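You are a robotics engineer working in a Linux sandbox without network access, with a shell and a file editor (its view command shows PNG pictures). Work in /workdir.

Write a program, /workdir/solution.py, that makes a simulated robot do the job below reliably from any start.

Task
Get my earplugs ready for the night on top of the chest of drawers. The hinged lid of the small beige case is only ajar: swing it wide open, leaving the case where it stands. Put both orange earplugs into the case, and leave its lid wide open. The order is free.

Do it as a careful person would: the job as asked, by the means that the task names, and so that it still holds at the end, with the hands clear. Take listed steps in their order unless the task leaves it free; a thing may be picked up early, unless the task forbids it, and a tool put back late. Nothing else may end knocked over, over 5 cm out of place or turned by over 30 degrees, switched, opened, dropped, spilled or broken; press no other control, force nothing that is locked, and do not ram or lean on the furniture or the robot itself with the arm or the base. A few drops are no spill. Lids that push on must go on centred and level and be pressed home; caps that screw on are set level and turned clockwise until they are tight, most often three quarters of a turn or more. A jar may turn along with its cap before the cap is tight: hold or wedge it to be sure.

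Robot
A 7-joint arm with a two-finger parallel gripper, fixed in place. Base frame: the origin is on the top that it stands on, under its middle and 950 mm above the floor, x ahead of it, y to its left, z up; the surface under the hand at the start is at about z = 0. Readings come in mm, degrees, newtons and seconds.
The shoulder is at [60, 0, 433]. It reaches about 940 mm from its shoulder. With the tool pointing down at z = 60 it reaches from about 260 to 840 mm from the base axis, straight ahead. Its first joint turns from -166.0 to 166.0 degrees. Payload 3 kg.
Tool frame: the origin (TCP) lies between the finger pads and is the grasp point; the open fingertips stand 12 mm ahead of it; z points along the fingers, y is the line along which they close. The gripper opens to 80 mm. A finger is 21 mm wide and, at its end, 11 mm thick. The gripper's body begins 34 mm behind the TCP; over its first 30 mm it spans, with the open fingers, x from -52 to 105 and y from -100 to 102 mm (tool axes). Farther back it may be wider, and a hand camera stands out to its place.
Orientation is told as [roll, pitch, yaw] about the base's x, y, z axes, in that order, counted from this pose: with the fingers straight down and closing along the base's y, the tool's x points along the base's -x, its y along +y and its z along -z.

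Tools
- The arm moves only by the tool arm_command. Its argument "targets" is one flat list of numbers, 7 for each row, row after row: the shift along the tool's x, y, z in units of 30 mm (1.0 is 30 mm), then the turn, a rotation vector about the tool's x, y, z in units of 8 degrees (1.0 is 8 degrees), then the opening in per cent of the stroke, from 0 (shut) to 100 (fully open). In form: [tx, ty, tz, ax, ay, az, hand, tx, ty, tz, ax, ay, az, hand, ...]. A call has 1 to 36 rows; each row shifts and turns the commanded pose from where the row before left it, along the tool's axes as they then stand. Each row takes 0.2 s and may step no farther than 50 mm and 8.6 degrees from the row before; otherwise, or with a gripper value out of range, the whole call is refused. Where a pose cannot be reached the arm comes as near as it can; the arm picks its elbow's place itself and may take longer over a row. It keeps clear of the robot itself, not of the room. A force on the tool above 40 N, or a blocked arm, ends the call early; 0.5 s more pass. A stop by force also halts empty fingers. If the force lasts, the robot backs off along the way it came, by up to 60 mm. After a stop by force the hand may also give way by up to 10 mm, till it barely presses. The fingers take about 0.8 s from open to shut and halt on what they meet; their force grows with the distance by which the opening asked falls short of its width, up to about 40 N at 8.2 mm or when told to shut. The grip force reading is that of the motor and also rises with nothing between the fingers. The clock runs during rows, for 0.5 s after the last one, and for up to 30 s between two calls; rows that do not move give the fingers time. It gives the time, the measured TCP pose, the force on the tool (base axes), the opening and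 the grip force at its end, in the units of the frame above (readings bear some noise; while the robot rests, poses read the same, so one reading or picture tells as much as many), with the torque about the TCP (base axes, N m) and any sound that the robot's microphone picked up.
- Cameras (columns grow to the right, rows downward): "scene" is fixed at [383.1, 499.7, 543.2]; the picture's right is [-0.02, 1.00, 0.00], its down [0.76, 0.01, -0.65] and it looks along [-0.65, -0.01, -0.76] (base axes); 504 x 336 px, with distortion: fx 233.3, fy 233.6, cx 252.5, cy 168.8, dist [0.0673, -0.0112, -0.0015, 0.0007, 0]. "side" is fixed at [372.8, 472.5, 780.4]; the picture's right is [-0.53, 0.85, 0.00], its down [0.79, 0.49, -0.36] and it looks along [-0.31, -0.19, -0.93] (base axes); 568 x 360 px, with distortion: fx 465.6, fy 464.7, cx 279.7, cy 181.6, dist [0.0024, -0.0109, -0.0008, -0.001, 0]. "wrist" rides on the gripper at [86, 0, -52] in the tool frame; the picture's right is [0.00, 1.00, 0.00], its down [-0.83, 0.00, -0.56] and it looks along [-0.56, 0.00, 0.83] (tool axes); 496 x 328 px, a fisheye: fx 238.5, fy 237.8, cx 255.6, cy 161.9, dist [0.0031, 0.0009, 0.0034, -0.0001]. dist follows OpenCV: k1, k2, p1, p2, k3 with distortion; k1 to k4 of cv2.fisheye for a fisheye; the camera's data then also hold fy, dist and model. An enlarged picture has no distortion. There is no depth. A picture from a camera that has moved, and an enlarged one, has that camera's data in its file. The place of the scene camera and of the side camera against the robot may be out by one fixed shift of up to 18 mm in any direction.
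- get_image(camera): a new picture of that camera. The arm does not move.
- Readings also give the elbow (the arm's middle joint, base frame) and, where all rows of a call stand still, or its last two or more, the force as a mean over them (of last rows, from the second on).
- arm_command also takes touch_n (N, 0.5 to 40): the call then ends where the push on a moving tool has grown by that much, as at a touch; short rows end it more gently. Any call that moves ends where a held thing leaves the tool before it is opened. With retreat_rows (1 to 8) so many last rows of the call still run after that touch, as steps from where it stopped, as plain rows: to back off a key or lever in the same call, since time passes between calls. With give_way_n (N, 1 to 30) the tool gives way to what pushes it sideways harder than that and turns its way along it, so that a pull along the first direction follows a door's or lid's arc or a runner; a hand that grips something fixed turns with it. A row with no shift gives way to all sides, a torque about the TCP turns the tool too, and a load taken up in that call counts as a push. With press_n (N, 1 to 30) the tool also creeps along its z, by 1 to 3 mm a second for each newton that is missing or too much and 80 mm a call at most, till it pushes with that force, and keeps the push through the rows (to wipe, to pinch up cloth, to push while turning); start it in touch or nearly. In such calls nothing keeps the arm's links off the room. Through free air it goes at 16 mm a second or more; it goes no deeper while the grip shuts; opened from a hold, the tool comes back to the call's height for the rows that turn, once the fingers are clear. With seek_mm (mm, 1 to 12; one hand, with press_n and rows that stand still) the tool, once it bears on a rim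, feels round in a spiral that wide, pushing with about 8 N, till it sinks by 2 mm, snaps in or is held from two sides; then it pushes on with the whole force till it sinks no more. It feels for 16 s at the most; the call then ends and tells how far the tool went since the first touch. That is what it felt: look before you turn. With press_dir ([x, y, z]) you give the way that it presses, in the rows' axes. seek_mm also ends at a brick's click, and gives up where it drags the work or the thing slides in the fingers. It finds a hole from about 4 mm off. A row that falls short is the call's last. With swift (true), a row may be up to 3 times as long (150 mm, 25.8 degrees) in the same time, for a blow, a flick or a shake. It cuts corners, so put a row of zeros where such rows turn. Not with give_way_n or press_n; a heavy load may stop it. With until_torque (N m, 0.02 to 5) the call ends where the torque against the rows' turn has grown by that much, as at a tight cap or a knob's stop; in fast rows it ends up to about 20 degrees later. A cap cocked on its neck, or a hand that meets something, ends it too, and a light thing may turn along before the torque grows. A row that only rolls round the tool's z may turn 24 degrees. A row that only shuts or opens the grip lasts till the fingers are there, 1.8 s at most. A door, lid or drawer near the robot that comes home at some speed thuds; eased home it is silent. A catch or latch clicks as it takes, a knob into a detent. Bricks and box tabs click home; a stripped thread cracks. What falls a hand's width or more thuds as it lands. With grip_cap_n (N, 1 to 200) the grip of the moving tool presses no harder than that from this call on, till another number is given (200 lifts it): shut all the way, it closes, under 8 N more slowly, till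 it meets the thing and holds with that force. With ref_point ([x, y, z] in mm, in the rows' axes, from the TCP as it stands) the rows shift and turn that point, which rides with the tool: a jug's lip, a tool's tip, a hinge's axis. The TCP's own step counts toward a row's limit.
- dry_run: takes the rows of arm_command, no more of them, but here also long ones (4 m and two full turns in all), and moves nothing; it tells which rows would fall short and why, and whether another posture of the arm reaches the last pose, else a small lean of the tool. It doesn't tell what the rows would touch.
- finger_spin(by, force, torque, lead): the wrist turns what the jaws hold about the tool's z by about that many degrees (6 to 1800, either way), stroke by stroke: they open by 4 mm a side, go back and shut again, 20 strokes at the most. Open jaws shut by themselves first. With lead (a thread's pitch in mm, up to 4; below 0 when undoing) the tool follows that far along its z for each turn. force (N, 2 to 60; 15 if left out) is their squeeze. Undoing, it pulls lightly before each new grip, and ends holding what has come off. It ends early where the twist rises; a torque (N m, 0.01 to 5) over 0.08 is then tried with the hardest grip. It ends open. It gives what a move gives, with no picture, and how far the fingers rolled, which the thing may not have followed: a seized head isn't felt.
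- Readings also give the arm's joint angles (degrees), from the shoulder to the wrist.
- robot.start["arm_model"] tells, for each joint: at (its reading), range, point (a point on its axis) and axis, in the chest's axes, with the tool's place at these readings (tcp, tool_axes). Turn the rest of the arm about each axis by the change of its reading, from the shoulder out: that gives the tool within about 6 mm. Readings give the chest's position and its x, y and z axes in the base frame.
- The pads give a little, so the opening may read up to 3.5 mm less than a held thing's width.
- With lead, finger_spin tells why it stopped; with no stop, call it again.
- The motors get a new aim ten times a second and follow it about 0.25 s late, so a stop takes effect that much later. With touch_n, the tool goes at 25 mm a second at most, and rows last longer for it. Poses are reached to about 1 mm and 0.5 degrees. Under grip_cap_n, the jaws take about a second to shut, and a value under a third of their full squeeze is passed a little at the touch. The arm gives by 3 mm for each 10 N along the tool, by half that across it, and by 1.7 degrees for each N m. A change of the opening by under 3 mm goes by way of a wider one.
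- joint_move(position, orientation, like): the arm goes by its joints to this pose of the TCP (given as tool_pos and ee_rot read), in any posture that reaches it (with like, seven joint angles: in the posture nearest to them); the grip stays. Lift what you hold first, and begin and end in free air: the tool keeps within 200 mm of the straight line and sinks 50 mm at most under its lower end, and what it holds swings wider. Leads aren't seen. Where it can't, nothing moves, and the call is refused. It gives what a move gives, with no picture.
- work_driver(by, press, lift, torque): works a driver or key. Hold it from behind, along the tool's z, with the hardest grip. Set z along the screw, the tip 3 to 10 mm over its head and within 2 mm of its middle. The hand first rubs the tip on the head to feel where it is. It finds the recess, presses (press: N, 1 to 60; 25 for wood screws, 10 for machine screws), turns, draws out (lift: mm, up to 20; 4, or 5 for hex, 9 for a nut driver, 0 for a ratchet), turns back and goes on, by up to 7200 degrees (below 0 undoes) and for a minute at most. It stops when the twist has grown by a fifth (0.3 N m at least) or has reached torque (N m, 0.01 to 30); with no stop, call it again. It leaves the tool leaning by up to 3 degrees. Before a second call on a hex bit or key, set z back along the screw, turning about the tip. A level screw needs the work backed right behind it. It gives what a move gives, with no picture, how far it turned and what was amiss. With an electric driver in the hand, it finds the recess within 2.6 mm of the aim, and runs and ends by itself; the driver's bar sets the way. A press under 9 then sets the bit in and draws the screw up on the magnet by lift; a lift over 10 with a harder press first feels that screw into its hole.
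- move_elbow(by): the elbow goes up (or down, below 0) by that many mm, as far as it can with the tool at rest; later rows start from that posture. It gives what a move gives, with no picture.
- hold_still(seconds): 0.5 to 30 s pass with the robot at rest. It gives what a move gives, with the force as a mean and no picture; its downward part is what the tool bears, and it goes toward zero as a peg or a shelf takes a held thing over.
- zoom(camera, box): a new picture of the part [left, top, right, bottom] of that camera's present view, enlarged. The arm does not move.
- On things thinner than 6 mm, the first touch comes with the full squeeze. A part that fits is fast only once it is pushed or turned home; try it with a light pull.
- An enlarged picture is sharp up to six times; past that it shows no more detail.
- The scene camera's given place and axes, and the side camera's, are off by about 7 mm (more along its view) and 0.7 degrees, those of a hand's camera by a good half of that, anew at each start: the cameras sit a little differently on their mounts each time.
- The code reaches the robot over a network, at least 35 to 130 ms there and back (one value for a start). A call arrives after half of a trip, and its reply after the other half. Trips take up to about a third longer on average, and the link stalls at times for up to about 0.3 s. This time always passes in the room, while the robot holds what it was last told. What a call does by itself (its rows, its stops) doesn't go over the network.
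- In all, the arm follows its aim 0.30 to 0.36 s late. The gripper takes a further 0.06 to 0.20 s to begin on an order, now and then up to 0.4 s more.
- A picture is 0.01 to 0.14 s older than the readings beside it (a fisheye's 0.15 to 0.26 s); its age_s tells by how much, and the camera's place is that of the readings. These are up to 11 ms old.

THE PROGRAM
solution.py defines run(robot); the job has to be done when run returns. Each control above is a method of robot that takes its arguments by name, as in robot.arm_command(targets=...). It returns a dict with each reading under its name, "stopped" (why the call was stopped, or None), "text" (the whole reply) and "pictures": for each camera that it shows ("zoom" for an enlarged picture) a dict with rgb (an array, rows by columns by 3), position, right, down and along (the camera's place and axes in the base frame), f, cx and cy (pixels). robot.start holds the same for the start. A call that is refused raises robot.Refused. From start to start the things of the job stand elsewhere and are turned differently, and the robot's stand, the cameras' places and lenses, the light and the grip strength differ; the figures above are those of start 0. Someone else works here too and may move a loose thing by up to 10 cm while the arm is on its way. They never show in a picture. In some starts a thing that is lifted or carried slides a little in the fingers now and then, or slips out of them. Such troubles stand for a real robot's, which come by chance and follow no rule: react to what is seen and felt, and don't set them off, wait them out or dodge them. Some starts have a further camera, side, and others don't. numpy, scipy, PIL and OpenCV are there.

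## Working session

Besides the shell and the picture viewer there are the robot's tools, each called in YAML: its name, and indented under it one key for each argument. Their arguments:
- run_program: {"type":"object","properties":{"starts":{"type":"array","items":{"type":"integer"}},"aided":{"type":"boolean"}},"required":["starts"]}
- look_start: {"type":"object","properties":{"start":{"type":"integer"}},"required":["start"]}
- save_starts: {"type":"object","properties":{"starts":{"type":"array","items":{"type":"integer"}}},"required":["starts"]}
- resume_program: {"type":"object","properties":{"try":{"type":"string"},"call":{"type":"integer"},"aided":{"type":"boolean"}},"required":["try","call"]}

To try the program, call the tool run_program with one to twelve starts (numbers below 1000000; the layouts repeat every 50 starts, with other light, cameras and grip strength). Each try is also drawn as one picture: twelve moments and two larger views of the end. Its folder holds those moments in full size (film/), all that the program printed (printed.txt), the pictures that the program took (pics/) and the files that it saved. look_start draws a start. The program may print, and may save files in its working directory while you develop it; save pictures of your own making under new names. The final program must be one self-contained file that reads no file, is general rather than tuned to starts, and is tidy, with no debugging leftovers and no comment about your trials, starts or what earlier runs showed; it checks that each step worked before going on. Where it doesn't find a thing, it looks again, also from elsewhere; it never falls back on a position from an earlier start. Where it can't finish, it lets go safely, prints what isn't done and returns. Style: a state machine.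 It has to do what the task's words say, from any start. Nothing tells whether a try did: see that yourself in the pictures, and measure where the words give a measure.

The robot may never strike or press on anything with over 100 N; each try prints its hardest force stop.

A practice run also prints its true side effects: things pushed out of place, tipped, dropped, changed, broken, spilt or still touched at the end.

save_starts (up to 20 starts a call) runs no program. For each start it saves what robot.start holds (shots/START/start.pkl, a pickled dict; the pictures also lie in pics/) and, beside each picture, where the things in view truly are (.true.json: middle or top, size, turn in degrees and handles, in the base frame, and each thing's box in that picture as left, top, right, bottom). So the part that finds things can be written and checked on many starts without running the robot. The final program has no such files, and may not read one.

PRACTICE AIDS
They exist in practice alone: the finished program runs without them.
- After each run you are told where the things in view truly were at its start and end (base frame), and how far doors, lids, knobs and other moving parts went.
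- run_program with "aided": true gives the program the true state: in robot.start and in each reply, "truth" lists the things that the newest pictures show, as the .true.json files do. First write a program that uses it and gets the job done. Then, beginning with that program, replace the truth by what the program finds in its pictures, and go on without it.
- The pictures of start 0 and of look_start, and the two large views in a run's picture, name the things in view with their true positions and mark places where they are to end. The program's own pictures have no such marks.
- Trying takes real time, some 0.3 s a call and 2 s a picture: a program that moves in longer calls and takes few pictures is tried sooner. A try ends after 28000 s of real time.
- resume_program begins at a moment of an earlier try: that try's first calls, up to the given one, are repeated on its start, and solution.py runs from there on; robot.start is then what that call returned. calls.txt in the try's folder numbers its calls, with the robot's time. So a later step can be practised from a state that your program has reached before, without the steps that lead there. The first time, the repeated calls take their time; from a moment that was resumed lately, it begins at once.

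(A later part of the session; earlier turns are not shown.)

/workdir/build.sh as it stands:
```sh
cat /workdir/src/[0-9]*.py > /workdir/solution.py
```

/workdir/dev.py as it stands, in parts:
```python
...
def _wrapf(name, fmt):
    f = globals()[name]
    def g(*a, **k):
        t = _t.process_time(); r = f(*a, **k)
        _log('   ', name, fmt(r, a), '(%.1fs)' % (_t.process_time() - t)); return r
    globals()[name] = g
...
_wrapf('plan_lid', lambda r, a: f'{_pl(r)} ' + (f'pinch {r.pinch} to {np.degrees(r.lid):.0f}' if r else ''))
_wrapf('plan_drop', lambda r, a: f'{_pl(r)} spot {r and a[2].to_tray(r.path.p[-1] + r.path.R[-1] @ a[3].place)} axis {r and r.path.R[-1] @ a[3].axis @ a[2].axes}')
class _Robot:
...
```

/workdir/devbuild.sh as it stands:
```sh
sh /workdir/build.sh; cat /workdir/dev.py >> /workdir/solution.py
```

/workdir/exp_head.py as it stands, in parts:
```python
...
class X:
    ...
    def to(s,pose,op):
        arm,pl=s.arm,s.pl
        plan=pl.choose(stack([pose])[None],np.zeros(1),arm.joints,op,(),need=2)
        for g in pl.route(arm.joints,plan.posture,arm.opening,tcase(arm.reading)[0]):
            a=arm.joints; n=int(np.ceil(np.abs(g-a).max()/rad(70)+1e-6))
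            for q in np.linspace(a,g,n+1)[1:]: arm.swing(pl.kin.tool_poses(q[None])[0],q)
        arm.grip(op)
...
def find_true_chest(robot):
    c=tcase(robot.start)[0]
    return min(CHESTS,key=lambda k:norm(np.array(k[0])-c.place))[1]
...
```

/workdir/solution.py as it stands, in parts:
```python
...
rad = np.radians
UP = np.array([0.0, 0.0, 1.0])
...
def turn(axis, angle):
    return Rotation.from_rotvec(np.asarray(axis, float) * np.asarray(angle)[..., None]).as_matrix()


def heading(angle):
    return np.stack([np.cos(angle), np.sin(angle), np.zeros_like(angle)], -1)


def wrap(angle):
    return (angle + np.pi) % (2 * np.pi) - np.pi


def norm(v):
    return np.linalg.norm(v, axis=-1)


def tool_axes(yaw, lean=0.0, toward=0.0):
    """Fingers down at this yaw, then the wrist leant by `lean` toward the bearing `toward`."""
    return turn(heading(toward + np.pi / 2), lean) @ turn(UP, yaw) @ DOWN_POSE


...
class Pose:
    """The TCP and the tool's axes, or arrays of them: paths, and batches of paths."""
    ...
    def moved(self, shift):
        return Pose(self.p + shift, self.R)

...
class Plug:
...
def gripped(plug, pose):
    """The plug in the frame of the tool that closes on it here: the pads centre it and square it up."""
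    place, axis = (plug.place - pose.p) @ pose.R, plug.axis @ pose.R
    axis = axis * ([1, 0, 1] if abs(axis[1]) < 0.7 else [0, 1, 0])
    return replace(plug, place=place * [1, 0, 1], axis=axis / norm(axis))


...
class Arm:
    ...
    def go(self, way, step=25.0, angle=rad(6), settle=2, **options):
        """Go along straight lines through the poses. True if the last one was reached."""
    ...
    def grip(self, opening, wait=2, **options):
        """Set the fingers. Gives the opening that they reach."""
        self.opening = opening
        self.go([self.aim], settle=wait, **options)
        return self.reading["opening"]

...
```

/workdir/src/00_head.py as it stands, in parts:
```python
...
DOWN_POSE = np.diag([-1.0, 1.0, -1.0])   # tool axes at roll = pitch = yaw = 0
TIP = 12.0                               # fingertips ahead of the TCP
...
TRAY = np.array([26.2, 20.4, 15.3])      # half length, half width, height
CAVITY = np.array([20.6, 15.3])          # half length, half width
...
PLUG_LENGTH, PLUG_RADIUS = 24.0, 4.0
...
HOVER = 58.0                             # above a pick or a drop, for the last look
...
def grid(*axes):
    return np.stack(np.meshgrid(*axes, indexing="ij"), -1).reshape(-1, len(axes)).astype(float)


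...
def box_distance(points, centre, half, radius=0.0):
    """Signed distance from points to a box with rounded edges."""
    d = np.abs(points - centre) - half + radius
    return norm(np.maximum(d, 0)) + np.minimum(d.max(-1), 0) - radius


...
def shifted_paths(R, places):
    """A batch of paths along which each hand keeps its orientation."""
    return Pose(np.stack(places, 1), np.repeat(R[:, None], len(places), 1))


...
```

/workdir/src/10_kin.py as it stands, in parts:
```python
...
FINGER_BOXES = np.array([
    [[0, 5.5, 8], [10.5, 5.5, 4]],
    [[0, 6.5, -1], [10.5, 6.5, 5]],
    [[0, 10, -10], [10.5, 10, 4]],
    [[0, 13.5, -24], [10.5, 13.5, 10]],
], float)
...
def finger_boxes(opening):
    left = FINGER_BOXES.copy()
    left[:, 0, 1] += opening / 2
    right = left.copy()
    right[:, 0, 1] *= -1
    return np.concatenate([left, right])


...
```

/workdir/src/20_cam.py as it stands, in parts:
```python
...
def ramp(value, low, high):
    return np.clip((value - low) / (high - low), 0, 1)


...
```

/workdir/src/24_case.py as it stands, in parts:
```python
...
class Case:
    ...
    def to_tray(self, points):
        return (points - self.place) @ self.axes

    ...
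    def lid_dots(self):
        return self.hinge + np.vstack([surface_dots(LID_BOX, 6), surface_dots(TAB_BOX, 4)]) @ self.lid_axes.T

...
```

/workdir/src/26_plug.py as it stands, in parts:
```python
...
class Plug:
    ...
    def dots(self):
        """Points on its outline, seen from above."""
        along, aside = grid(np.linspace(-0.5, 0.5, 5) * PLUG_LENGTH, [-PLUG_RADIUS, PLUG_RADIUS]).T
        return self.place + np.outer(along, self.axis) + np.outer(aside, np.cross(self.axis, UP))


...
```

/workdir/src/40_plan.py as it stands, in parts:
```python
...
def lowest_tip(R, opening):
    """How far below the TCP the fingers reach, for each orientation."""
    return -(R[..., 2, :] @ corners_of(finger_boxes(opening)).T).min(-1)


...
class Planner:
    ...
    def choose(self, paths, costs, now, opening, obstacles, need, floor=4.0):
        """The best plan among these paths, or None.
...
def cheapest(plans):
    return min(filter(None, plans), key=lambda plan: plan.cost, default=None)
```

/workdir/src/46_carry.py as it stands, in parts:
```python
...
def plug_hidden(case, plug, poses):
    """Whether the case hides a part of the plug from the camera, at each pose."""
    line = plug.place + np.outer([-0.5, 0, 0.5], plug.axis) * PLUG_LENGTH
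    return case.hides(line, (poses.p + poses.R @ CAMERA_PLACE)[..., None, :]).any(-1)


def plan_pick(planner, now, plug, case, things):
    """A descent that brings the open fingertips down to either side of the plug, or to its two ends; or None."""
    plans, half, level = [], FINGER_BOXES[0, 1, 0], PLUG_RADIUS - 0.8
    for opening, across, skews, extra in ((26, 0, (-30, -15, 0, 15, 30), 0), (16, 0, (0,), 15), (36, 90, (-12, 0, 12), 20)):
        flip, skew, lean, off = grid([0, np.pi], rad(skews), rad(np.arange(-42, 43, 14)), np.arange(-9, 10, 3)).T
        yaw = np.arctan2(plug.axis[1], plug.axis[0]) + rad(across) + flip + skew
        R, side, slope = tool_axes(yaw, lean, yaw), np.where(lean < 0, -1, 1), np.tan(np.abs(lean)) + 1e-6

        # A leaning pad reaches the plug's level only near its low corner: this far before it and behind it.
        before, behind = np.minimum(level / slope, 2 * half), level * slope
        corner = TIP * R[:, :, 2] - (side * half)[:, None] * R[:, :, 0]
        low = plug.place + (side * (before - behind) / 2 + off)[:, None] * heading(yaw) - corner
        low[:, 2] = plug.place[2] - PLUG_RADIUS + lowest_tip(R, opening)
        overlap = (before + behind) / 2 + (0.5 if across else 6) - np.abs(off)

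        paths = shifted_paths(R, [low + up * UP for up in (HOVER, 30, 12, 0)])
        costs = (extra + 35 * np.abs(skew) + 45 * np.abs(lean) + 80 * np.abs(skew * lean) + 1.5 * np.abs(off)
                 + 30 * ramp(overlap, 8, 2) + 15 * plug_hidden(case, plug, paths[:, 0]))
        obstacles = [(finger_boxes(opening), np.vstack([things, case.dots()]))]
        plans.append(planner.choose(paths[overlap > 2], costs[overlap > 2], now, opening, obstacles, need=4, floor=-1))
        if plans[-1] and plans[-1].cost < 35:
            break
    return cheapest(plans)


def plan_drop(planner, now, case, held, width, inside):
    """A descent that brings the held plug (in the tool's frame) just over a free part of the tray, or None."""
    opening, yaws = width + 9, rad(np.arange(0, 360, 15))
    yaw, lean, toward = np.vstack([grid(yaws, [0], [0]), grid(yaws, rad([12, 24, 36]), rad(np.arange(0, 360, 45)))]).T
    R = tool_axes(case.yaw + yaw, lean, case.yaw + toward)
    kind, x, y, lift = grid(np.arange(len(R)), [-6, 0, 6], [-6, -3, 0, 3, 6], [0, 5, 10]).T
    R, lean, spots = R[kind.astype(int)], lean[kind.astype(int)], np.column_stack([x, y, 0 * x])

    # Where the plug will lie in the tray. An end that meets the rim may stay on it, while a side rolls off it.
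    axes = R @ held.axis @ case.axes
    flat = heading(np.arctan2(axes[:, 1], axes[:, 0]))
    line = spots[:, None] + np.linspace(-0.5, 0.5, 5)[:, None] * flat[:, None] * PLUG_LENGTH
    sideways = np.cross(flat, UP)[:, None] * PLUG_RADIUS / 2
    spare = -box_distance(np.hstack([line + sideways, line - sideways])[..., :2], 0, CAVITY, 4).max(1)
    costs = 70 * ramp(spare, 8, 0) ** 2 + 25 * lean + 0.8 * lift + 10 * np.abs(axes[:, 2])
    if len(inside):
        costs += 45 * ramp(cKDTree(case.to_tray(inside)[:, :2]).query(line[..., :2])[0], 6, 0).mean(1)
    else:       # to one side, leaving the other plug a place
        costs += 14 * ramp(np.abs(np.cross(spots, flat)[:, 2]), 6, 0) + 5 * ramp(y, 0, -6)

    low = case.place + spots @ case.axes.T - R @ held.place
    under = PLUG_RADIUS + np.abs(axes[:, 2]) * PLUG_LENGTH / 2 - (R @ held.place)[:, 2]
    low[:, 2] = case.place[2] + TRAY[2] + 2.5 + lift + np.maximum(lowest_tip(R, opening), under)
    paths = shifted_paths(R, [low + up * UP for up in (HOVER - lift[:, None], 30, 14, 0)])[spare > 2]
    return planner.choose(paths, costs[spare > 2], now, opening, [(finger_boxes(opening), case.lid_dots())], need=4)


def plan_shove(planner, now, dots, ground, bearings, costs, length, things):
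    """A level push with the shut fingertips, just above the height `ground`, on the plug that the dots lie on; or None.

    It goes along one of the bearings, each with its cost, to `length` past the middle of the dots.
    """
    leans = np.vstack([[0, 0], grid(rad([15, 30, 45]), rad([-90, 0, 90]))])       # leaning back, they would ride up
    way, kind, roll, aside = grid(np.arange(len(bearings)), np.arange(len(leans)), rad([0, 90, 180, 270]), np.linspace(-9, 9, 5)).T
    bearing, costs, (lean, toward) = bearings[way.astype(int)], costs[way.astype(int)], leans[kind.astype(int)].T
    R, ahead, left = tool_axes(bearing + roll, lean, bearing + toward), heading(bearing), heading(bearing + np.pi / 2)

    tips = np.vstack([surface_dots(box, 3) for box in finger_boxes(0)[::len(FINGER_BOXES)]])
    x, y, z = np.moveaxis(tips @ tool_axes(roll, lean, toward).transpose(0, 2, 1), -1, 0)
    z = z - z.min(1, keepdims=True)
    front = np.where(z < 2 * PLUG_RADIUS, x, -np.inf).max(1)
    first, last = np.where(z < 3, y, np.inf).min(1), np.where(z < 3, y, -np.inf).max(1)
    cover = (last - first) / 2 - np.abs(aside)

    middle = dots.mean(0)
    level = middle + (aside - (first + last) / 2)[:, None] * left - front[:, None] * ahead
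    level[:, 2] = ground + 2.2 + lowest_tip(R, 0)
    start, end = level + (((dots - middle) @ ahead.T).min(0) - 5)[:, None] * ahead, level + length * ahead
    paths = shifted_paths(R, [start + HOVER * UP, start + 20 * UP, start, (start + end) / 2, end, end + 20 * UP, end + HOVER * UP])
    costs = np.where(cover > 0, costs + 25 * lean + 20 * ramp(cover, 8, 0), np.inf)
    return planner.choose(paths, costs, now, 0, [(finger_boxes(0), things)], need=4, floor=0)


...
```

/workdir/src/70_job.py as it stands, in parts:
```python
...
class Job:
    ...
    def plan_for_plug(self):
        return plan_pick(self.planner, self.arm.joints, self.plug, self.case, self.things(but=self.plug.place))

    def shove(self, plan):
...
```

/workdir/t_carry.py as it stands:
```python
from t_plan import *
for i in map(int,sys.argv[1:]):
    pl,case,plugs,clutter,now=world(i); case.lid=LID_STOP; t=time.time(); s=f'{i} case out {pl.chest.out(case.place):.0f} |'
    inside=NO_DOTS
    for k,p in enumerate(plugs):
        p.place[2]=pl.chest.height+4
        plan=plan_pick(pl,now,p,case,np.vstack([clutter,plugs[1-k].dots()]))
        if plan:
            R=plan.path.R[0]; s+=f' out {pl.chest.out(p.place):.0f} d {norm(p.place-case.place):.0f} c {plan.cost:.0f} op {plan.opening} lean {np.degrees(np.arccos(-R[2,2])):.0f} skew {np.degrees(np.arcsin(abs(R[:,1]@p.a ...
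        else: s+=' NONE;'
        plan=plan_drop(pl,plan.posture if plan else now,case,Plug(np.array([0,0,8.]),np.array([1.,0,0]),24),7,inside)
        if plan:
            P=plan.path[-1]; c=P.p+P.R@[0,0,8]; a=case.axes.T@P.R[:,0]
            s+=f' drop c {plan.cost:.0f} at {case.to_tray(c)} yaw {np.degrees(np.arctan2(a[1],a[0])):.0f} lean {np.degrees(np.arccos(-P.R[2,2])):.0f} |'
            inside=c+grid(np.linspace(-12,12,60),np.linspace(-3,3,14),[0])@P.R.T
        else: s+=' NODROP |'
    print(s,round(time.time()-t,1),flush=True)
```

run_program:
  starts: [4,46,42,48,5,6]
  aided: true

```text
start 4: the program ran to its end; ended at 287 s after 133 calls; force stops 0; side effects: none; picture: runs/028_start4/film.png
truly, at the start (base frame, mm): earplug case lid middle [252.0, 503.0, 28.0], turned to 29.6 degrees (shut 0.0, open 115.0); orange earplug middle [198.0, 481.0, 4.0], turned 135.0 degrees; beige earplug case middle [252.0, 507.0, 8.0], turned 172.0 degrees; orange earplug middle [311.0, 453.0, 4.0], turned 135.0 degrees; face cloth middle [2.0, 113.0, 3.0]
truly, at the end (base frame, mm): earplug case lid middle [247.0, 472.0, 33.0], turned to 114.4 degrees (shut 0.0, open 115.0); orange earplug middle [244.0, 508.0, 9.0], turned -133.0 degrees; beige earplug case middle [252.0, 505.0, 8.0], turned 171.0 degrees; orange earplug middle [262.0, 512.0, 9.0], turned 102.0 degrees; black usb charger middle [474.0, 389.0, 13.0], turned -135.0 degrees
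truly, parts that move: earplug case lid turns from 0 (shut) to 115 (open) degrees: 29.6 at the start, 29.4 to 114.4 on the way, 114.4 at the end
Done: both earplugs lie in the case and its lid is wide open.
F V S i L i L i c P h D i c P clear_plug i c P h D i c W
areas [0.91, 0.92, 1.85] stops 0 travelfail 0

start 46: the program ran to its end; ended at 251 s after 123 calls; force stops 0; side effects: none; picture: runs/028_start46/film.png
truly, at the start (base frame, mm): earplug case lid middle [251.0, 443.0, 28.0], turned to 29.6 degrees (shut 0.0, open 115.0); orange earplug middle [198.0, 481.0, 4.0], turned 135.0 degrees; beige earplug case middle [249.0, 440.0, 8.0], turned -33.0 degrees; orange earplug middle [311.0, 453.0, 4.0], turned 135.0 degrees; black usb charger middle [474.0, 389.0, 13.0], turned -135.0 degrees
truly, at the end (base frame, mm): earplug case lid middle [269.0, 472.0, 33.0], turned to 115.0 degrees (shut 0.0, open 115.0); orange earplug middle [258.0, 451.0, 9.0], turned -138.0 degrees; beige earplug case middle [251.0, 444.0, 8.0], turned -33.0 degrees; orange earplug middle [243.0, 444.0, 9.0], turned -88.0 degrees; black usb charger middle [474.0, 389.0, 13.0], turned -135.0 degrees
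truly, parts that move: earplug case lid turns from 0 (shut) to 115 (open) degrees: 29.6 at the start, 29.4 to 115 on the way, 115 at the end
Done: both earplugs lie in the case and its lid is wide open.
F V S i L i L i c P h D i c P clear_plug i c P h D i c W
areas [0.96, 0.92, 1.94] stops 0 travelfail 0

start 42: the program ran to its end; ended at 335 s after 146 calls; force stops 0; side effects: none; picture: runs/028_start42/film.png
truly, at the start (base frame, mm): earplug case lid middle [46.0, 349.0, 28.0], turned to 29.6 degrees (shut 0.0, open 115.0); orange earplug middle [233.0, 445.0, 4.0], turned 135.0 degrees; beige earplug case middle [50.0, 351.0, 8.0], turned 113.0 degrees; orange earplug middle [346.0, 417.0, 4.0], turned 135.0 degrees; black usb charger middle [509.0, 354.0, 13.0], turned -135.0 degrees
truly, at the end (base frame, mm): earplug case lid middle [16.0, 337.0, 33.0], turned to 114.3 degrees (shut 0.0, open 115.0); orange earplug middle [37.0, 353.0, 9.0], turned -141.0 degrees; beige earplug case middle [46.0, 350.0, 8.0], turned 112.0 degrees; orange earplug middle [48.0, 361.0, 9.0], turned 66.0 degrees; black usb charger middle [509.0, 354.0, 13.0], turned -135.0 degrees
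truly, parts that move: earplug case lid turns from 0 (shut) to 115 (open) degrees: 29.6 at the start, 29.6 to 114.3 on the way, 114.3 at the end; top chest drawer slides from 0 (shut) to 343 (open) mm: 0 at the start, 0 to 0 on the way, 0 at the end; second chest drawer slides from 0 (shut) to 343 (open) mm: 0 at the start, 0 to 0 on the way, 0 at the end
Done: both earplugs lie in the case and its lid is wide open.
F V S i L i L i L i L i L i L i c P h D i c P h D i c W
areas [0.93, 2.0] stops 0 travelfail 5

start 48: the program ran to its end; ended at 286 s after 130 calls; force stops 0; side effects: none; picture: runs/028_start48/film.png
truly, at the start (base frame, mm): earplug case lid middle [96.0, 510.0, 28.0], turned to 29.6 degrees (shut 0.0, open 115.0); orange earplug middle [163.0, 445.0, 4.0], turned 135.0 degrees; beige earplug case middle [95.0, 514.0, 8.0], turned -176.0 degrees; orange earplug middle [276.0, 417.0, 4.0], turned 135.0 degrees; black usb charger middle [438.0, 354.0, 13.0], turned -135.0 degrees
truly, at the end (base frame, mm): earplug case lid middle [94.0, 478.0, 33.0], turned to 114.5 degrees (shut 0.0, open 115.0); orange earplug middle [81.0, 515.0, 11.0], turned 24.0 degrees; beige earplug case middle [95.0, 511.0, 8.0], turned 179.0 degrees; orange earplug middle [89.0, 502.0, 9.0], turned -78.0 degrees; black usb charger middle [438.0, 354.0, 13.0], turned -135.0 degrees
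truly, parts that move: earplug case lid turns from 0 (shut) to 115 (open) degrees: 29.6 at the start, 29.6 to 114.5 on the way, 114.5 at the end; top chest drawer slides from 0 (shut) to 343 (open) mm: 0 at the start, 0 to 0 on the way, 0 at the end; second chest drawer slides from 0 (shut) to 343 (open) mm: 0 at the start, 0 to 0 on the way, 0 at the end
Done: both earplugs lie in the case and its lid is wide open.
F V S i L i L i L i c P h D i c P h D i c W
areas [0.95, 2.06] stops 0 travelfail 0

start 5: the program ran to its end; ended at 283 s after 119 calls; force stops 0; side effects: none; picture: runs/028_start5/film.png
truly, at the start (base frame, mm): earplug case lid middle [257.0, -177.0, 178.0], turned to 29.6 degrees (shut 0.0, open 115.0); orange earplug middle [226.0, -368.0, 154.0], turned -135.0 degrees; beige earplug case middle [260.0, -175.0, 158.0], turned 132.0 degrees; orange earplug middle [255.0, -255.0, 154.0], turned -135.0 degrees; face cloth middle [594.0, -564.0, 153.0]; black usb charger middle [318.0, -92.0, 163.0], turned -45.0 degrees; top chest drawer middle [463.0, -386.0, 10.0], slid to 0.0 (shut 0.0, open 343.0)
truly, at the end (base frame, mm): earplug case lid middle [231.0, -199.0, 183.0], turned to 113.1 degrees (shut 0.0, open 115.0); orange earplug middle [253.0, -175.0, 159.0], turned -178.0 degrees; beige earplug case middle [256.0, -178.0, 158.0], turned 131.0 degrees; orange earplug middle [263.0, -177.0, 159.0], turned -174.0 degrees; black usb charger middle [318.0, -92.0, 163.0], turned -45.0 degrees
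truly, parts that move: earplug case lid turns from 0 (shut) to 115 (open) degrees: 29.6 at the start, 29.6 to 113.1 on the way, 113.1 at the end; top chest drawer slides from 0 (shut) to 343 (open) mm: 0 at the start, 0 to 0 on the way, 0 at the end; second chest drawer slides from 0 (shut) to 343 (open) mm: 0 at the start, 0 to 0 on the way, 0 at the end
Done: both earplugs lie in the case and its lid is wide open.
F V S i L i L i L i c P h D i c P h D i c W
areas [0.89, 1.74] stops 0 travelfail 2

start 6: the program ran to its end; ended at 238 s after 112 calls; force stops 0; side effects: none; picture: runs/028_start6/film.png
truly, at the start (base frame, mm): earplug case lid middle [270.0, 392.0, 28.0], turned to 29.6 degrees (shut 0.0, open 115.0); orange earplug middle [198.0, 481.0, 4.0], turned 135.0 degrees; beige earplug case middle [266.0, 392.0, 8.0], turned -81.0 degrees; orange earplug middle [311.0, 453.0, 4.0], turned 135.0 degrees
truly, at the end (base frame, mm): earplug case lid middle [302.0, 396.0, 33.0], turned to 115.0 degrees (shut 0.0, open 115.0); orange earplug middle [259.0, 392.0, 9.0], turned 179.0 degrees; beige earplug case middle [269.0, 391.0, 8.0], turned -81.0 degrees; orange earplug middle [270.0, 397.0, 9.0], turned -165.0 degrees; black usb charger middle [474.0, 389.0, 13.0], turned -135.0 degrees
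truly, parts that move: earplug case lid turns from 0 (shut) to 115 (open) degrees: 29.6 at the start, 29.2 to 115 on the way, 115 at the end; top chest drawer slides from 0 (shut) to 343 (open) mm: 0 at the start, 0 to 0 on the way, 0 at the end; second chest drawer slides from 0 (shut) to 343 (open) mm: 0 at the start, 0 to 0 on the way, 0 at the end
Done: both earplugs lie in the case and its lid is wide open.
F V S i L i L i c P h D i c P h D i c W
areas [0.92, 1.82] stops 0 travelfail 0
```

```bash
cd /workdir; cat > body.py <<'E'
def tplug(o,near):
    ts=[t for t in o['truth'] if t['name']=='orange earplug']
    t=min(ts,key=lambda t:norm(np.array(t['centre'])-near)); return Plug(np.array(t['centre'],float),heading(rad(t['yaw']+90)),24),t['tilt']
def run(robot):
    x=X(robot,find_true_chest(robot)); arm=x.arm; pl=x.pl; ch=pl.chest
    home=np.array([440,-80,154.]); plug,_=tplug(robot.start,home); first=True
    for lx,ly,fall,off,extra in ((0,0,17,0,9),(0,0,17,4,9),(0,0,26,2,9),(12,0,17,0,9),(12,0,17,4,9),(24,0,20,0,9),(24,0,20,4,9),(24,0,20,2,20),(24,0,20,2,4),(0,14,17,2,9),(0,28,20,2,9),(12,14,20,2,9),(24,14,20,2,9),(24,28,22,2,9),(0,14,26,2,9),(0,0,17,2,4)):
        yaw=np.arctan2(plug.axis[1],plug.axis[0]); yaw=min((yaw,yaw+np.pi),key=lambda a:abs(wrap(a)))
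        R=tool_axes(yaw); low=Pose(plug.place+off*heading(yaw)+8.8*UP,R)
        if first: x.to(low.moved(30*UP),26); first=False
        arm.opening=26; arm.go([low.moved(30*UP),low],step=8); w=arm.grip(0,wait=6,grip_cap_n=10); held=gripped(plug,arm.pose)
        R=turn([1,0,0],rad(lx))@turn([0,1,0],rad(ly))@tool_axes(0.); at=Pose(home+fall*UP-R@held.place,R)
        arm.go([low.moved(30*UP),at.moved(10*UP),at],step=8); p0,t0=tplug(arm.reading,home)
        arm.grip(w+extra,wait=6); plug,tilt=tplug(arm.reading,home)
        print(lx,ly,fall,off,extra,'moved',(plug.place-p0.place)[:2],'yaw',round(np.degrees(np.arctan(plug.axis[1]/plug.axis[0]))),'tilt',t0,tilt)
        arm.go([at.moved(15*UP)])
        if tilt<45 or tilt>135: break
E
sh build.sh; cat exp_head.py body.py >> solution.py
```

```text
(no output)
```

run_program:
  starts: [7]
  aided: true

```text
start 7: the program ran to its end; ended at 227 s after 82 calls; force stops 0; side effects: none; picture: runs/029_start7/film.png
truly, at the start (base frame, mm): earplug case lid middle [600.0, 153.0, 178.0], turned to 29.6 degrees (shut 0.0, open 115.0); orange earplug middle [420.0, -100.0, 154.0], turned -90.0 degrees; beige earplug case middle [597.0, 156.0, 158.0], turned -141.0 degrees; orange earplug middle [360.0, 0.0, 154.0], turned -90.0 degrees; black usb charger middle [290.0, 160.0, 163.0], turned 0.0 degrees; face cloth middle [819.0, 21.0, 153.0]; top chest drawer middle [600.0, 54.0, 10.0], slid to 0.0 (shut 0.0, open 343.0)
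truly, at the end (base frame, mm): earplug case lid middle [600.0, 153.0, 178.0], turned to 29.6 degrees (shut 0.0, open 115.0); orange earplug middle [445.0, 100.0, 154.0], turned 90.0 degrees; beige earplug case middle [597.0, 156.0, 158.0], turned -141.0 degrees; orange earplug middle [435.0, -79.0, 154.0], turned 90.0 degrees; top chest drawer middle [600.0, 54.0, 10.0], slid to 0.0 (shut 0.0, open 343.0); black usb charger middle [290.0, 160.0, 163.0], turned 0.0 degrees; face cloth middle [819.0, 21.0, 153.0]; second chest drawer middle [600.0, 55.0, -196.0], slid to 0.0 (shut 0.0, open 343.0)
truly, parts that move: earplug case lid turns from 0 (shut) to 115 (open) degrees: 29.6 at the start, 29.6 to 29.6 on the way, 29.6 at the end; top chest drawer slides from 0 (shut) to 343 (open) mm: 0 at the start, 0 to 0 on the way, 0 at the end; second chest drawer slides from 0 (shut) to 343 (open) mm: 0 at the start, 0 to 0 on the way, 0 at the end
0 0 17 0 9 moved [-4.  0.] yaw 0 tilt 90 90
0 0 17 4 9 moved [1. 0.] yaw 0 tilt 90 90
0 0 26 2 9 moved [8. 0.] yaw 0 tilt 90 90
12 0 17 0 9 moved [-80.  80.] yaw 0 tilt 90 90
12 0 17 4 9 moved [  9. 145.] yaw -3 tilt 90 90
24 0 20 0 9 moved [-15.  36.] yaw 10 tilt 90 90
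24 0 20 4 9 moved [  3. -14.] yaw 0 tilt 90 90
24 0 20 2 20 moved [-1. 14.] yaw 0 tilt 90 90
24 0 20 2 4 moved [  4. 113.] yaw -4 tilt 90 90
0 14 17 2 9 moved [-19.   0.] yaw -4 tilt 76 90
0 28 20 2 9 moved [-19.  -1.] yaw -1 tilt 63 90
12 14 20 2 9 moved [-52.  93.] yaw 30 tilt 76 90
24 14 20 2 9 moved [-28.  23.] yaw 22 tilt 78 90
24 28 22 2 9 moved [-21.  -1.] yaw 21 tilt 64 90
0 14 26 2 9 moved [-34.   0.] yaw 1 tilt 76 90
0 0 17 2 4 moved [-5.  0.] yaw 0 tilt 90 90
```

```bash
cd /workdir; python - <<'E'
p='src/46_carry.py'; s=open(p).read()
a=s.index('def plan_drop'); b=s.index('def plan_shove')
s=s[:a]+'''def plan_drop(planner, now, case, held, width, inside):
    """A descent that brings the held plug (in the tool's frame) just over a free part of the tray, or None."""
    opening = width + 9
    angles = grid(np.arange(-42, 43, 14), np.arange(-36, 37, 12), np.arange(0, 360, 15))
    R = case.axes @ Rotation.from_euler("yxz", angles[norm(angles[:, :2]) < 45], degrees=True).as_matrix() @ DOWN_POSE
    kind, x, y, lift = grid(np.arange(len(R)), [-6, 0, 6], [-6, -3, 0, 3, 6], [0, 5, 10]).T
    R, spots = R[kind.astype(int)], np.column_stack([x, y, 0 * x])

    # Where the plug will lie in the tray. An end that meets the rim may stay on it, while a side rolls off it.
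    axes = R @ held.axis @ case.axes
    flat = heading(np.arctan2(axes[:, 1], axes[:, 0]))
    line = spots[:, None] + np.linspace(-0.5, 0.5, 5)[:, None] * flat[:, None] * PLUG_LENGTH
    sideways = np.cross(flat, UP)[:, None] * PLUG_RADIUS / 2
    spare = -box_distance(np.hstack([line + sideways, line - sideways])[..., :2], 0, CAVITY, 4).max(1)
    costs = 70 * ramp(spare, 8, 0) ** 2
    if len(inside):
        costs += 45 * ramp(cKDTree(case.to_tray(inside)[:, :2]).query(line[..., :2])[0], 6, 0).mean(1)
    else:       # to one side, leaving the other plug a place
        costs += 14 * ramp(np.abs(np.cross(spots, flat)[:, 2]), 6, 0) + 5 * ramp(y, 0, -6)

    # The plug bounces: it should fall a short way, level, and without rolling off a sloping pad.
    offset, tilt = R @ held.place, np.abs(axes[:, 2])
    height = 2.5 + lift + np.maximum(lowest_tip(R, opening) + offset[:, 2], PLUG_RADIUS + tilt * PLUG_LENGTH / 2)
    costs += 1.1 * (height - 6) + 55 * tilt + 12 * np.abs(R[:, 2, 1]) + 10 * (1 + R[:, 2, 2])
    low = case.place + spots @ case.axes.T + (TRAY[2] + height)[:, None] * UP - offset
    paths = shifted_paths(R, [low + up * UP for up in (HOVER - lift[:, None], 30, 14, 0)])[spare > 2]
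    return planner.choose(paths, costs[spare > 2], now, opening, [(finger_boxes(opening), case.lid_dots())], need=4)


'''+s[b:]
open(p,'w').write(s)
s=open('t_carry.py').read()
s=s.replace("        plan=plan_drop(pl,plan.posture if plan else now,case,Plug(np.array([0,0,8.]),np.array([1.,0,0]),24),7,inside)","        held=gripped(p,plan.path[-1]); plan=plan_drop(pl,plan.posture if plan else now,case,held,7 if abs(held.axis[1])<.5 else 23.5,inside)")
s=s.replace("c=P.p+P.R@[0,0,8]; a=case.axes.T@P.R[:,0]","c=P.p+P.R@held.place; a=case.axes.T@P.R@held.axis").replace(" lean {np.degrees(np.arccos(-P.R[2,2])):.0f} |"," tilt {np.degrees(np.arcsin(a[2])):.0f} lean {np.degrees(np.arccos(-P.R[2,2])):.0f} |")
s=s.replace("inside=c+grid(np.linspace(-12,12,60),np.linspace(-3,3,14),[0])@P.R.T","inside=c+grid(np.linspace(-12,12,60),np.linspace(-3,3,14),[0])@turn(UP,case.yaw+np.arctan2(a[1],a[0])).T").replace("np.arcsin(abs(R[:,1]@p.axis))","np.arcsin(min(1,abs(R[:,1]@p.axis)))")
open('t_carry.py','w').write(s)
E
sh build.sh; (python t_carry.py 10 19 48 0 1 > a.txt &  python t_carry.py 3 5 23 42 6 > b.txt; wait); cat a.txt b.txt | sed 's/  */ /g'
```

```text
10 case out 372 | out 140 d 234 c 1 op 26 lean 0 skew 0; drop c 16 at [-0. -6. 26.] yaw -0 tilt 0 lean 12 | out 241 d 133 c 42 op 26 lean 28 skew 15; drop c 23 at [ 0. 3. 29.] yaw 180 tilt 0 lean 36 | 9.0
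19 case out 46 | out 140 d 95 c 36 op 36 lean 0 skew 90; drop c 34 at [-0. 3. 34.] yaw -15 tilt 0 lean 14 | out 240 d 203 c 1 op 26 lean 0 skew 0; drop c 78 at [ 6. 0. 33.] yaw 78 tilt -14 lean 18 | 8.4
48 case out 44 | out 140 d 97 c 33 op 36 lean 0 skew 90; drop c 53 at [ 0. 0. 34.] yaw 30 tilt -0 lean 14 | out 240 d 205 c 1 op 26 lean 0 skew 0; drop c 73 at [-6. 0. 31.] yaw 129 tilt -13 lean 28 | 6.9
0 case out 195 | out 140 d 89 c 22 op 26 lean 14 skew 0; drop c 18 at [ 0. -6. 26.] yaw -180 tilt -0 lean 18 | out 240 d 138 c 1 op 26 lean 0 skew 0; drop c 23 at [-0. 3. 29.] yaw 180 tilt 0 lean 24 | 5.3
1 case out 177 | out 140 d 76 c 1 op 26 lean 0 skew 0; drop c 16 at [ 0. -6. 26.] yaw -0 tilt -0 lean 12 | out 240 d 142 c 2 op 26 lean 0 skew 0; drop c 29 at [-0. 3. 29.] yaw -0 tilt 0 lean 24 | 5.5
3 case out 25 | out 140 d 184 c 2 op 26 lean 0 skew 0; drop c 60 at [ 0. -3. 30.] yaw -171 tilt -27 lean 30 | out 240 d 296 c 1 op 26 lean 0 skew 0; drop c 79 at [ 0. 6. 33.] yaw -177 tilt -25 lean 36 | 8.2
5 case out 301 | out 141 d 196 c 1 op 26 lean 0 skew 0; drop c 35 at [-6. -0. 29.] yaw 135 tilt 0 lean 24 | out 241 d 80 c 20 op 26 lean 14 skew 0; drop c 31 at [ 6. -0. 29.] yaw 135 tilt -0 lean 28 | 8.8
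23 case out 49 | out 140 d 134 c 2 op 26 lean 0 skew 0; drop c 49 at [ 6. -0. 30.] yaw -45 tilt -14 lean 14 | out 240 d 248 c 1 op 26 lean 0 skew 0; drop c 50 at [-6. 0. 30.] yaw -45 tilt -14 lean 14 | 6.5
42 case out 78 | out 140 d 206 c 2 op 26 lean 0 skew 0; drop c 19 at [ 0. -6. 26.] yaw 180 tilt 0 lean 12 | out 240 d 303 c 1 op 26 lean 0 skew 0; drop c 22 at [-0. 3. 29.] yaw -180 tilt 0 lean 24 | 5.5
6 case out 252 | out 140 d 112 c 1 op 26 lean 0 skew 0; drop c 17 at [ 0. -6. 26.] yaw -0 tilt -0 lean 12 | out 240 d 76 c 24 op 26 lean 28 skew 0; drop c 23 at [ 0. 3. 29.] yaw -0 tilt -0 lean 36 | 5.5
```

```bash
cd /workdir; python - <<'E'
p='src/46_carry.py'; s=open(p).read()
a=s.index('def plan_pick'); b=s.index('def plan_drop')
s=s[:a]+'''def grasps(plug, opening, yaw, lean, off):
    """Poses with the fingertips on the top around the plug, and how wide a part of each pad is level with its axis.

    The hand is turned by `yaw` from the plug's axis, leans along its pads and is shifted by `off` along them.
    """
    yaw, half, level = yaw + np.arctan2(plug.axis[1], plug.axis[0]), FINGER_BOXES[0, 1, 0], PLUG_RADIUS - 0.8
    R, side, slope = tool_axes(yaw, lean, yaw), np.where(lean < 0, -1, 1), np.tan(np.abs(lean)) + 1e-6
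    before, behind = np.minimum(level / slope, 2 * half), level * slope       # from the pad's low corner
    corner = TIP * R[:, :, 2] - (side * half)[:, None] * R[:, :, 0]
    places = plug.place + (side * (before - behind) / 2 + off)[:, None] * heading(yaw) - corner
    places[:, 2] = plug.place[2] - PLUG_RADIUS + lowest_tip(R, opening)
    return Pose(places, R), before + behind


def drop_costs(planner, now, plug, case, inside):
    """What the drop costs after a grasp by the sides (leaning back, upright, forward) and by the ends, over the least."""
    poses, _ = grasps(plug, 26, rad([0, 0, 0, 90]), rad([-28, 0, 28, 0]), 0)
    costs = np.zeros(4)
    for k in (1, 0, 2, 3):
        plan = plan_drop(planner, now, case, gripped(plug, poses[k]), PLUG_LENGTH if k == 3 else 2 * PLUG_RADIUS, inside)
        costs[k] = plan.cost if plan else 150
        if costs[1] < 45:
            return np.zeros(4)
    return costs - costs.min()


def plan_pick(planner, now, plug, case, things, later):
    """A descent that brings the open fingertips down to either side of the plug, or to its two ends; or None.

    `later` are the costs of the drop that follows.
    """
    plans, things = [], np.vstack([things, case.dots()])
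    for opening, by_ends, skews, extra in ((26, 0, (-30, -15, 0, 15, 30), 0), (16, 0, (0,), 15), (36, 1, (-12, 0, 12), 15)):
        flip, skew, lean, off = grid([0, np.pi], rad(skews), rad(np.arange(-42, 43, 14)), np.arange(-9, 10, 3)).T
        low, width = grasps(plug, opening, by_ends * np.pi / 2 + flip + skew, lean, off)
        paths = shifted_paths(low.R, [low.p + up * UP for up in (HOVER, 30, 12, 0)])
        overlap = width / 2 + (0.5 if by_ends else 6) - np.abs(off)
        costs = (extra + 35 * np.abs(skew) + 45 * np.abs(lean) + 80 * np.abs(skew * lean) + 1.5 * np.abs(off)
                 + 30 * ramp(overlap, 8, 2) + 15 * plug_hidden(case, plug, paths[:, 0])
                 + (later[3] if by_ends else np.interp(lean, rad([-28, 0, 28]), later[:3])))
        costs[overlap < 2] = np.inf
        plans.append(planner.choose(paths, costs, now, opening, [(finger_boxes(opening), things)], need=4, floor=-1))
        if plans[-1] and plans[-1].cost < 20:
            break
    return cheapest(plans)


'''+s[b:]
open(p,'w').write(s)
p='src/70_job.py'; s=open(p).read()
s=s.replace('''        return plan_pick(self.planner, self.arm.joints, self.plug, self.case, self.things(but=self.plug.place))
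''','''        given = self.planner, self.arm.joints, self.plug, self.case
        return plan_pick(*given, self.things(but=self.plug.place), drop_costs(*given, self.inside))
''')
open(p,'w').write(s)
s=open('t_carry.py').read()
s=s.replace("np.vstack([clutter,plugs[1-k].dots()]))","np.vstack([clutter,plugs[1-k].dots()]),drop_costs(pl,now,p,case,inside))")
open('t_carry.py','w').write(s)
s=open('dev.py').read()
s=s.replace("_wrapf('plan_drop',","_wrapf('drop_costs', lambda r, a: r)\n_wrapf('plan_drop',")
open('dev.py','w').write(s)
E
sh build.sh; (python t_carry.py 19 48 0 > a.txt &  python t_carry.py 3 5 23 > b.txt; wait); cat a.txt b.txt | sed 's/  */ /g'
```

```text
19 case out 46 | out 140 d 95 c 31 op 36 lean 0 skew 90; drop c 34 at [-0. 3. 34.] yaw -15 tilt 0 lean 14 | out 240 d 203 c 17 op 36 lean 0 skew 90; drop c 49 at [ 0. -6. 34.] yaw -15 tilt 0 lean 14 | 29.3
48 case out 44 | out 140 d 97 c 37 op 36 lean 0 skew 90; drop c 53 at [ 0. 0. 34.] yaw 30 tilt -0 lean 14 | out 240 d 205 c 20 op 26 lean 0 skew 0; drop c 73 at [-6. 0. 31.] yaw 129 tilt -13 lean 28 | 28.6
0 case out 195 | out 140 d 89 c 22 op 26 lean 14 skew 0; drop c 18 at [ 0. -6. 26.] yaw -180 tilt -0 lean 18 | out 240 d 138 c 1 op 26 lean 0 skew 0; drop c 23 at [-0. 3. 29.] yaw 180 tilt 0 lean 24 | 10.5
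3 case out 25 | out 140 d 184 c 29 op 26 lean 0 skew 0; drop c 60 at [ 0. -3. 30.] yaw -171 tilt -27 lean 30 | out 240 d 296 c 26 op 26 lean 0 skew 0; drop c 79 at [ 0. 6. 33.] yaw -177 tilt -25 lean 36 | 28.2
5 case out 301 | out 141 d 196 c 1 op 26 lean 0 skew 0; drop c 35 at [-6. -0. 29.] yaw 135 tilt 0 lean 24 | out 241 d 80 c 20 op 26 lean 14 skew 0; drop c 31 at [ 6. -0. 29.] yaw 135 tilt -0 lean 28 | 14.2
23 case out 49 | out 140 d 134 c 18 op 26 lean 0 skew 0; drop c 49 at [ 6. -0. 30.] yaw -45 tilt -14 lean 14 | out 240 d 248 c 11 op 26 lean 0 skew 0; drop c 50 at [-6. 0. 30.] yaw -45 tilt -14 lean 14 | 26.3
```

```bash
cd /workdir; sed -i 's/35 \* np.abs(skew) + 45 \* np.abs(lean)/35 * np.abs(skew) + 30 * np.abs(lean)/' src/46_carry.py; sh devbuild.sh; python -c "import solution"
```

```text
(no output)
```

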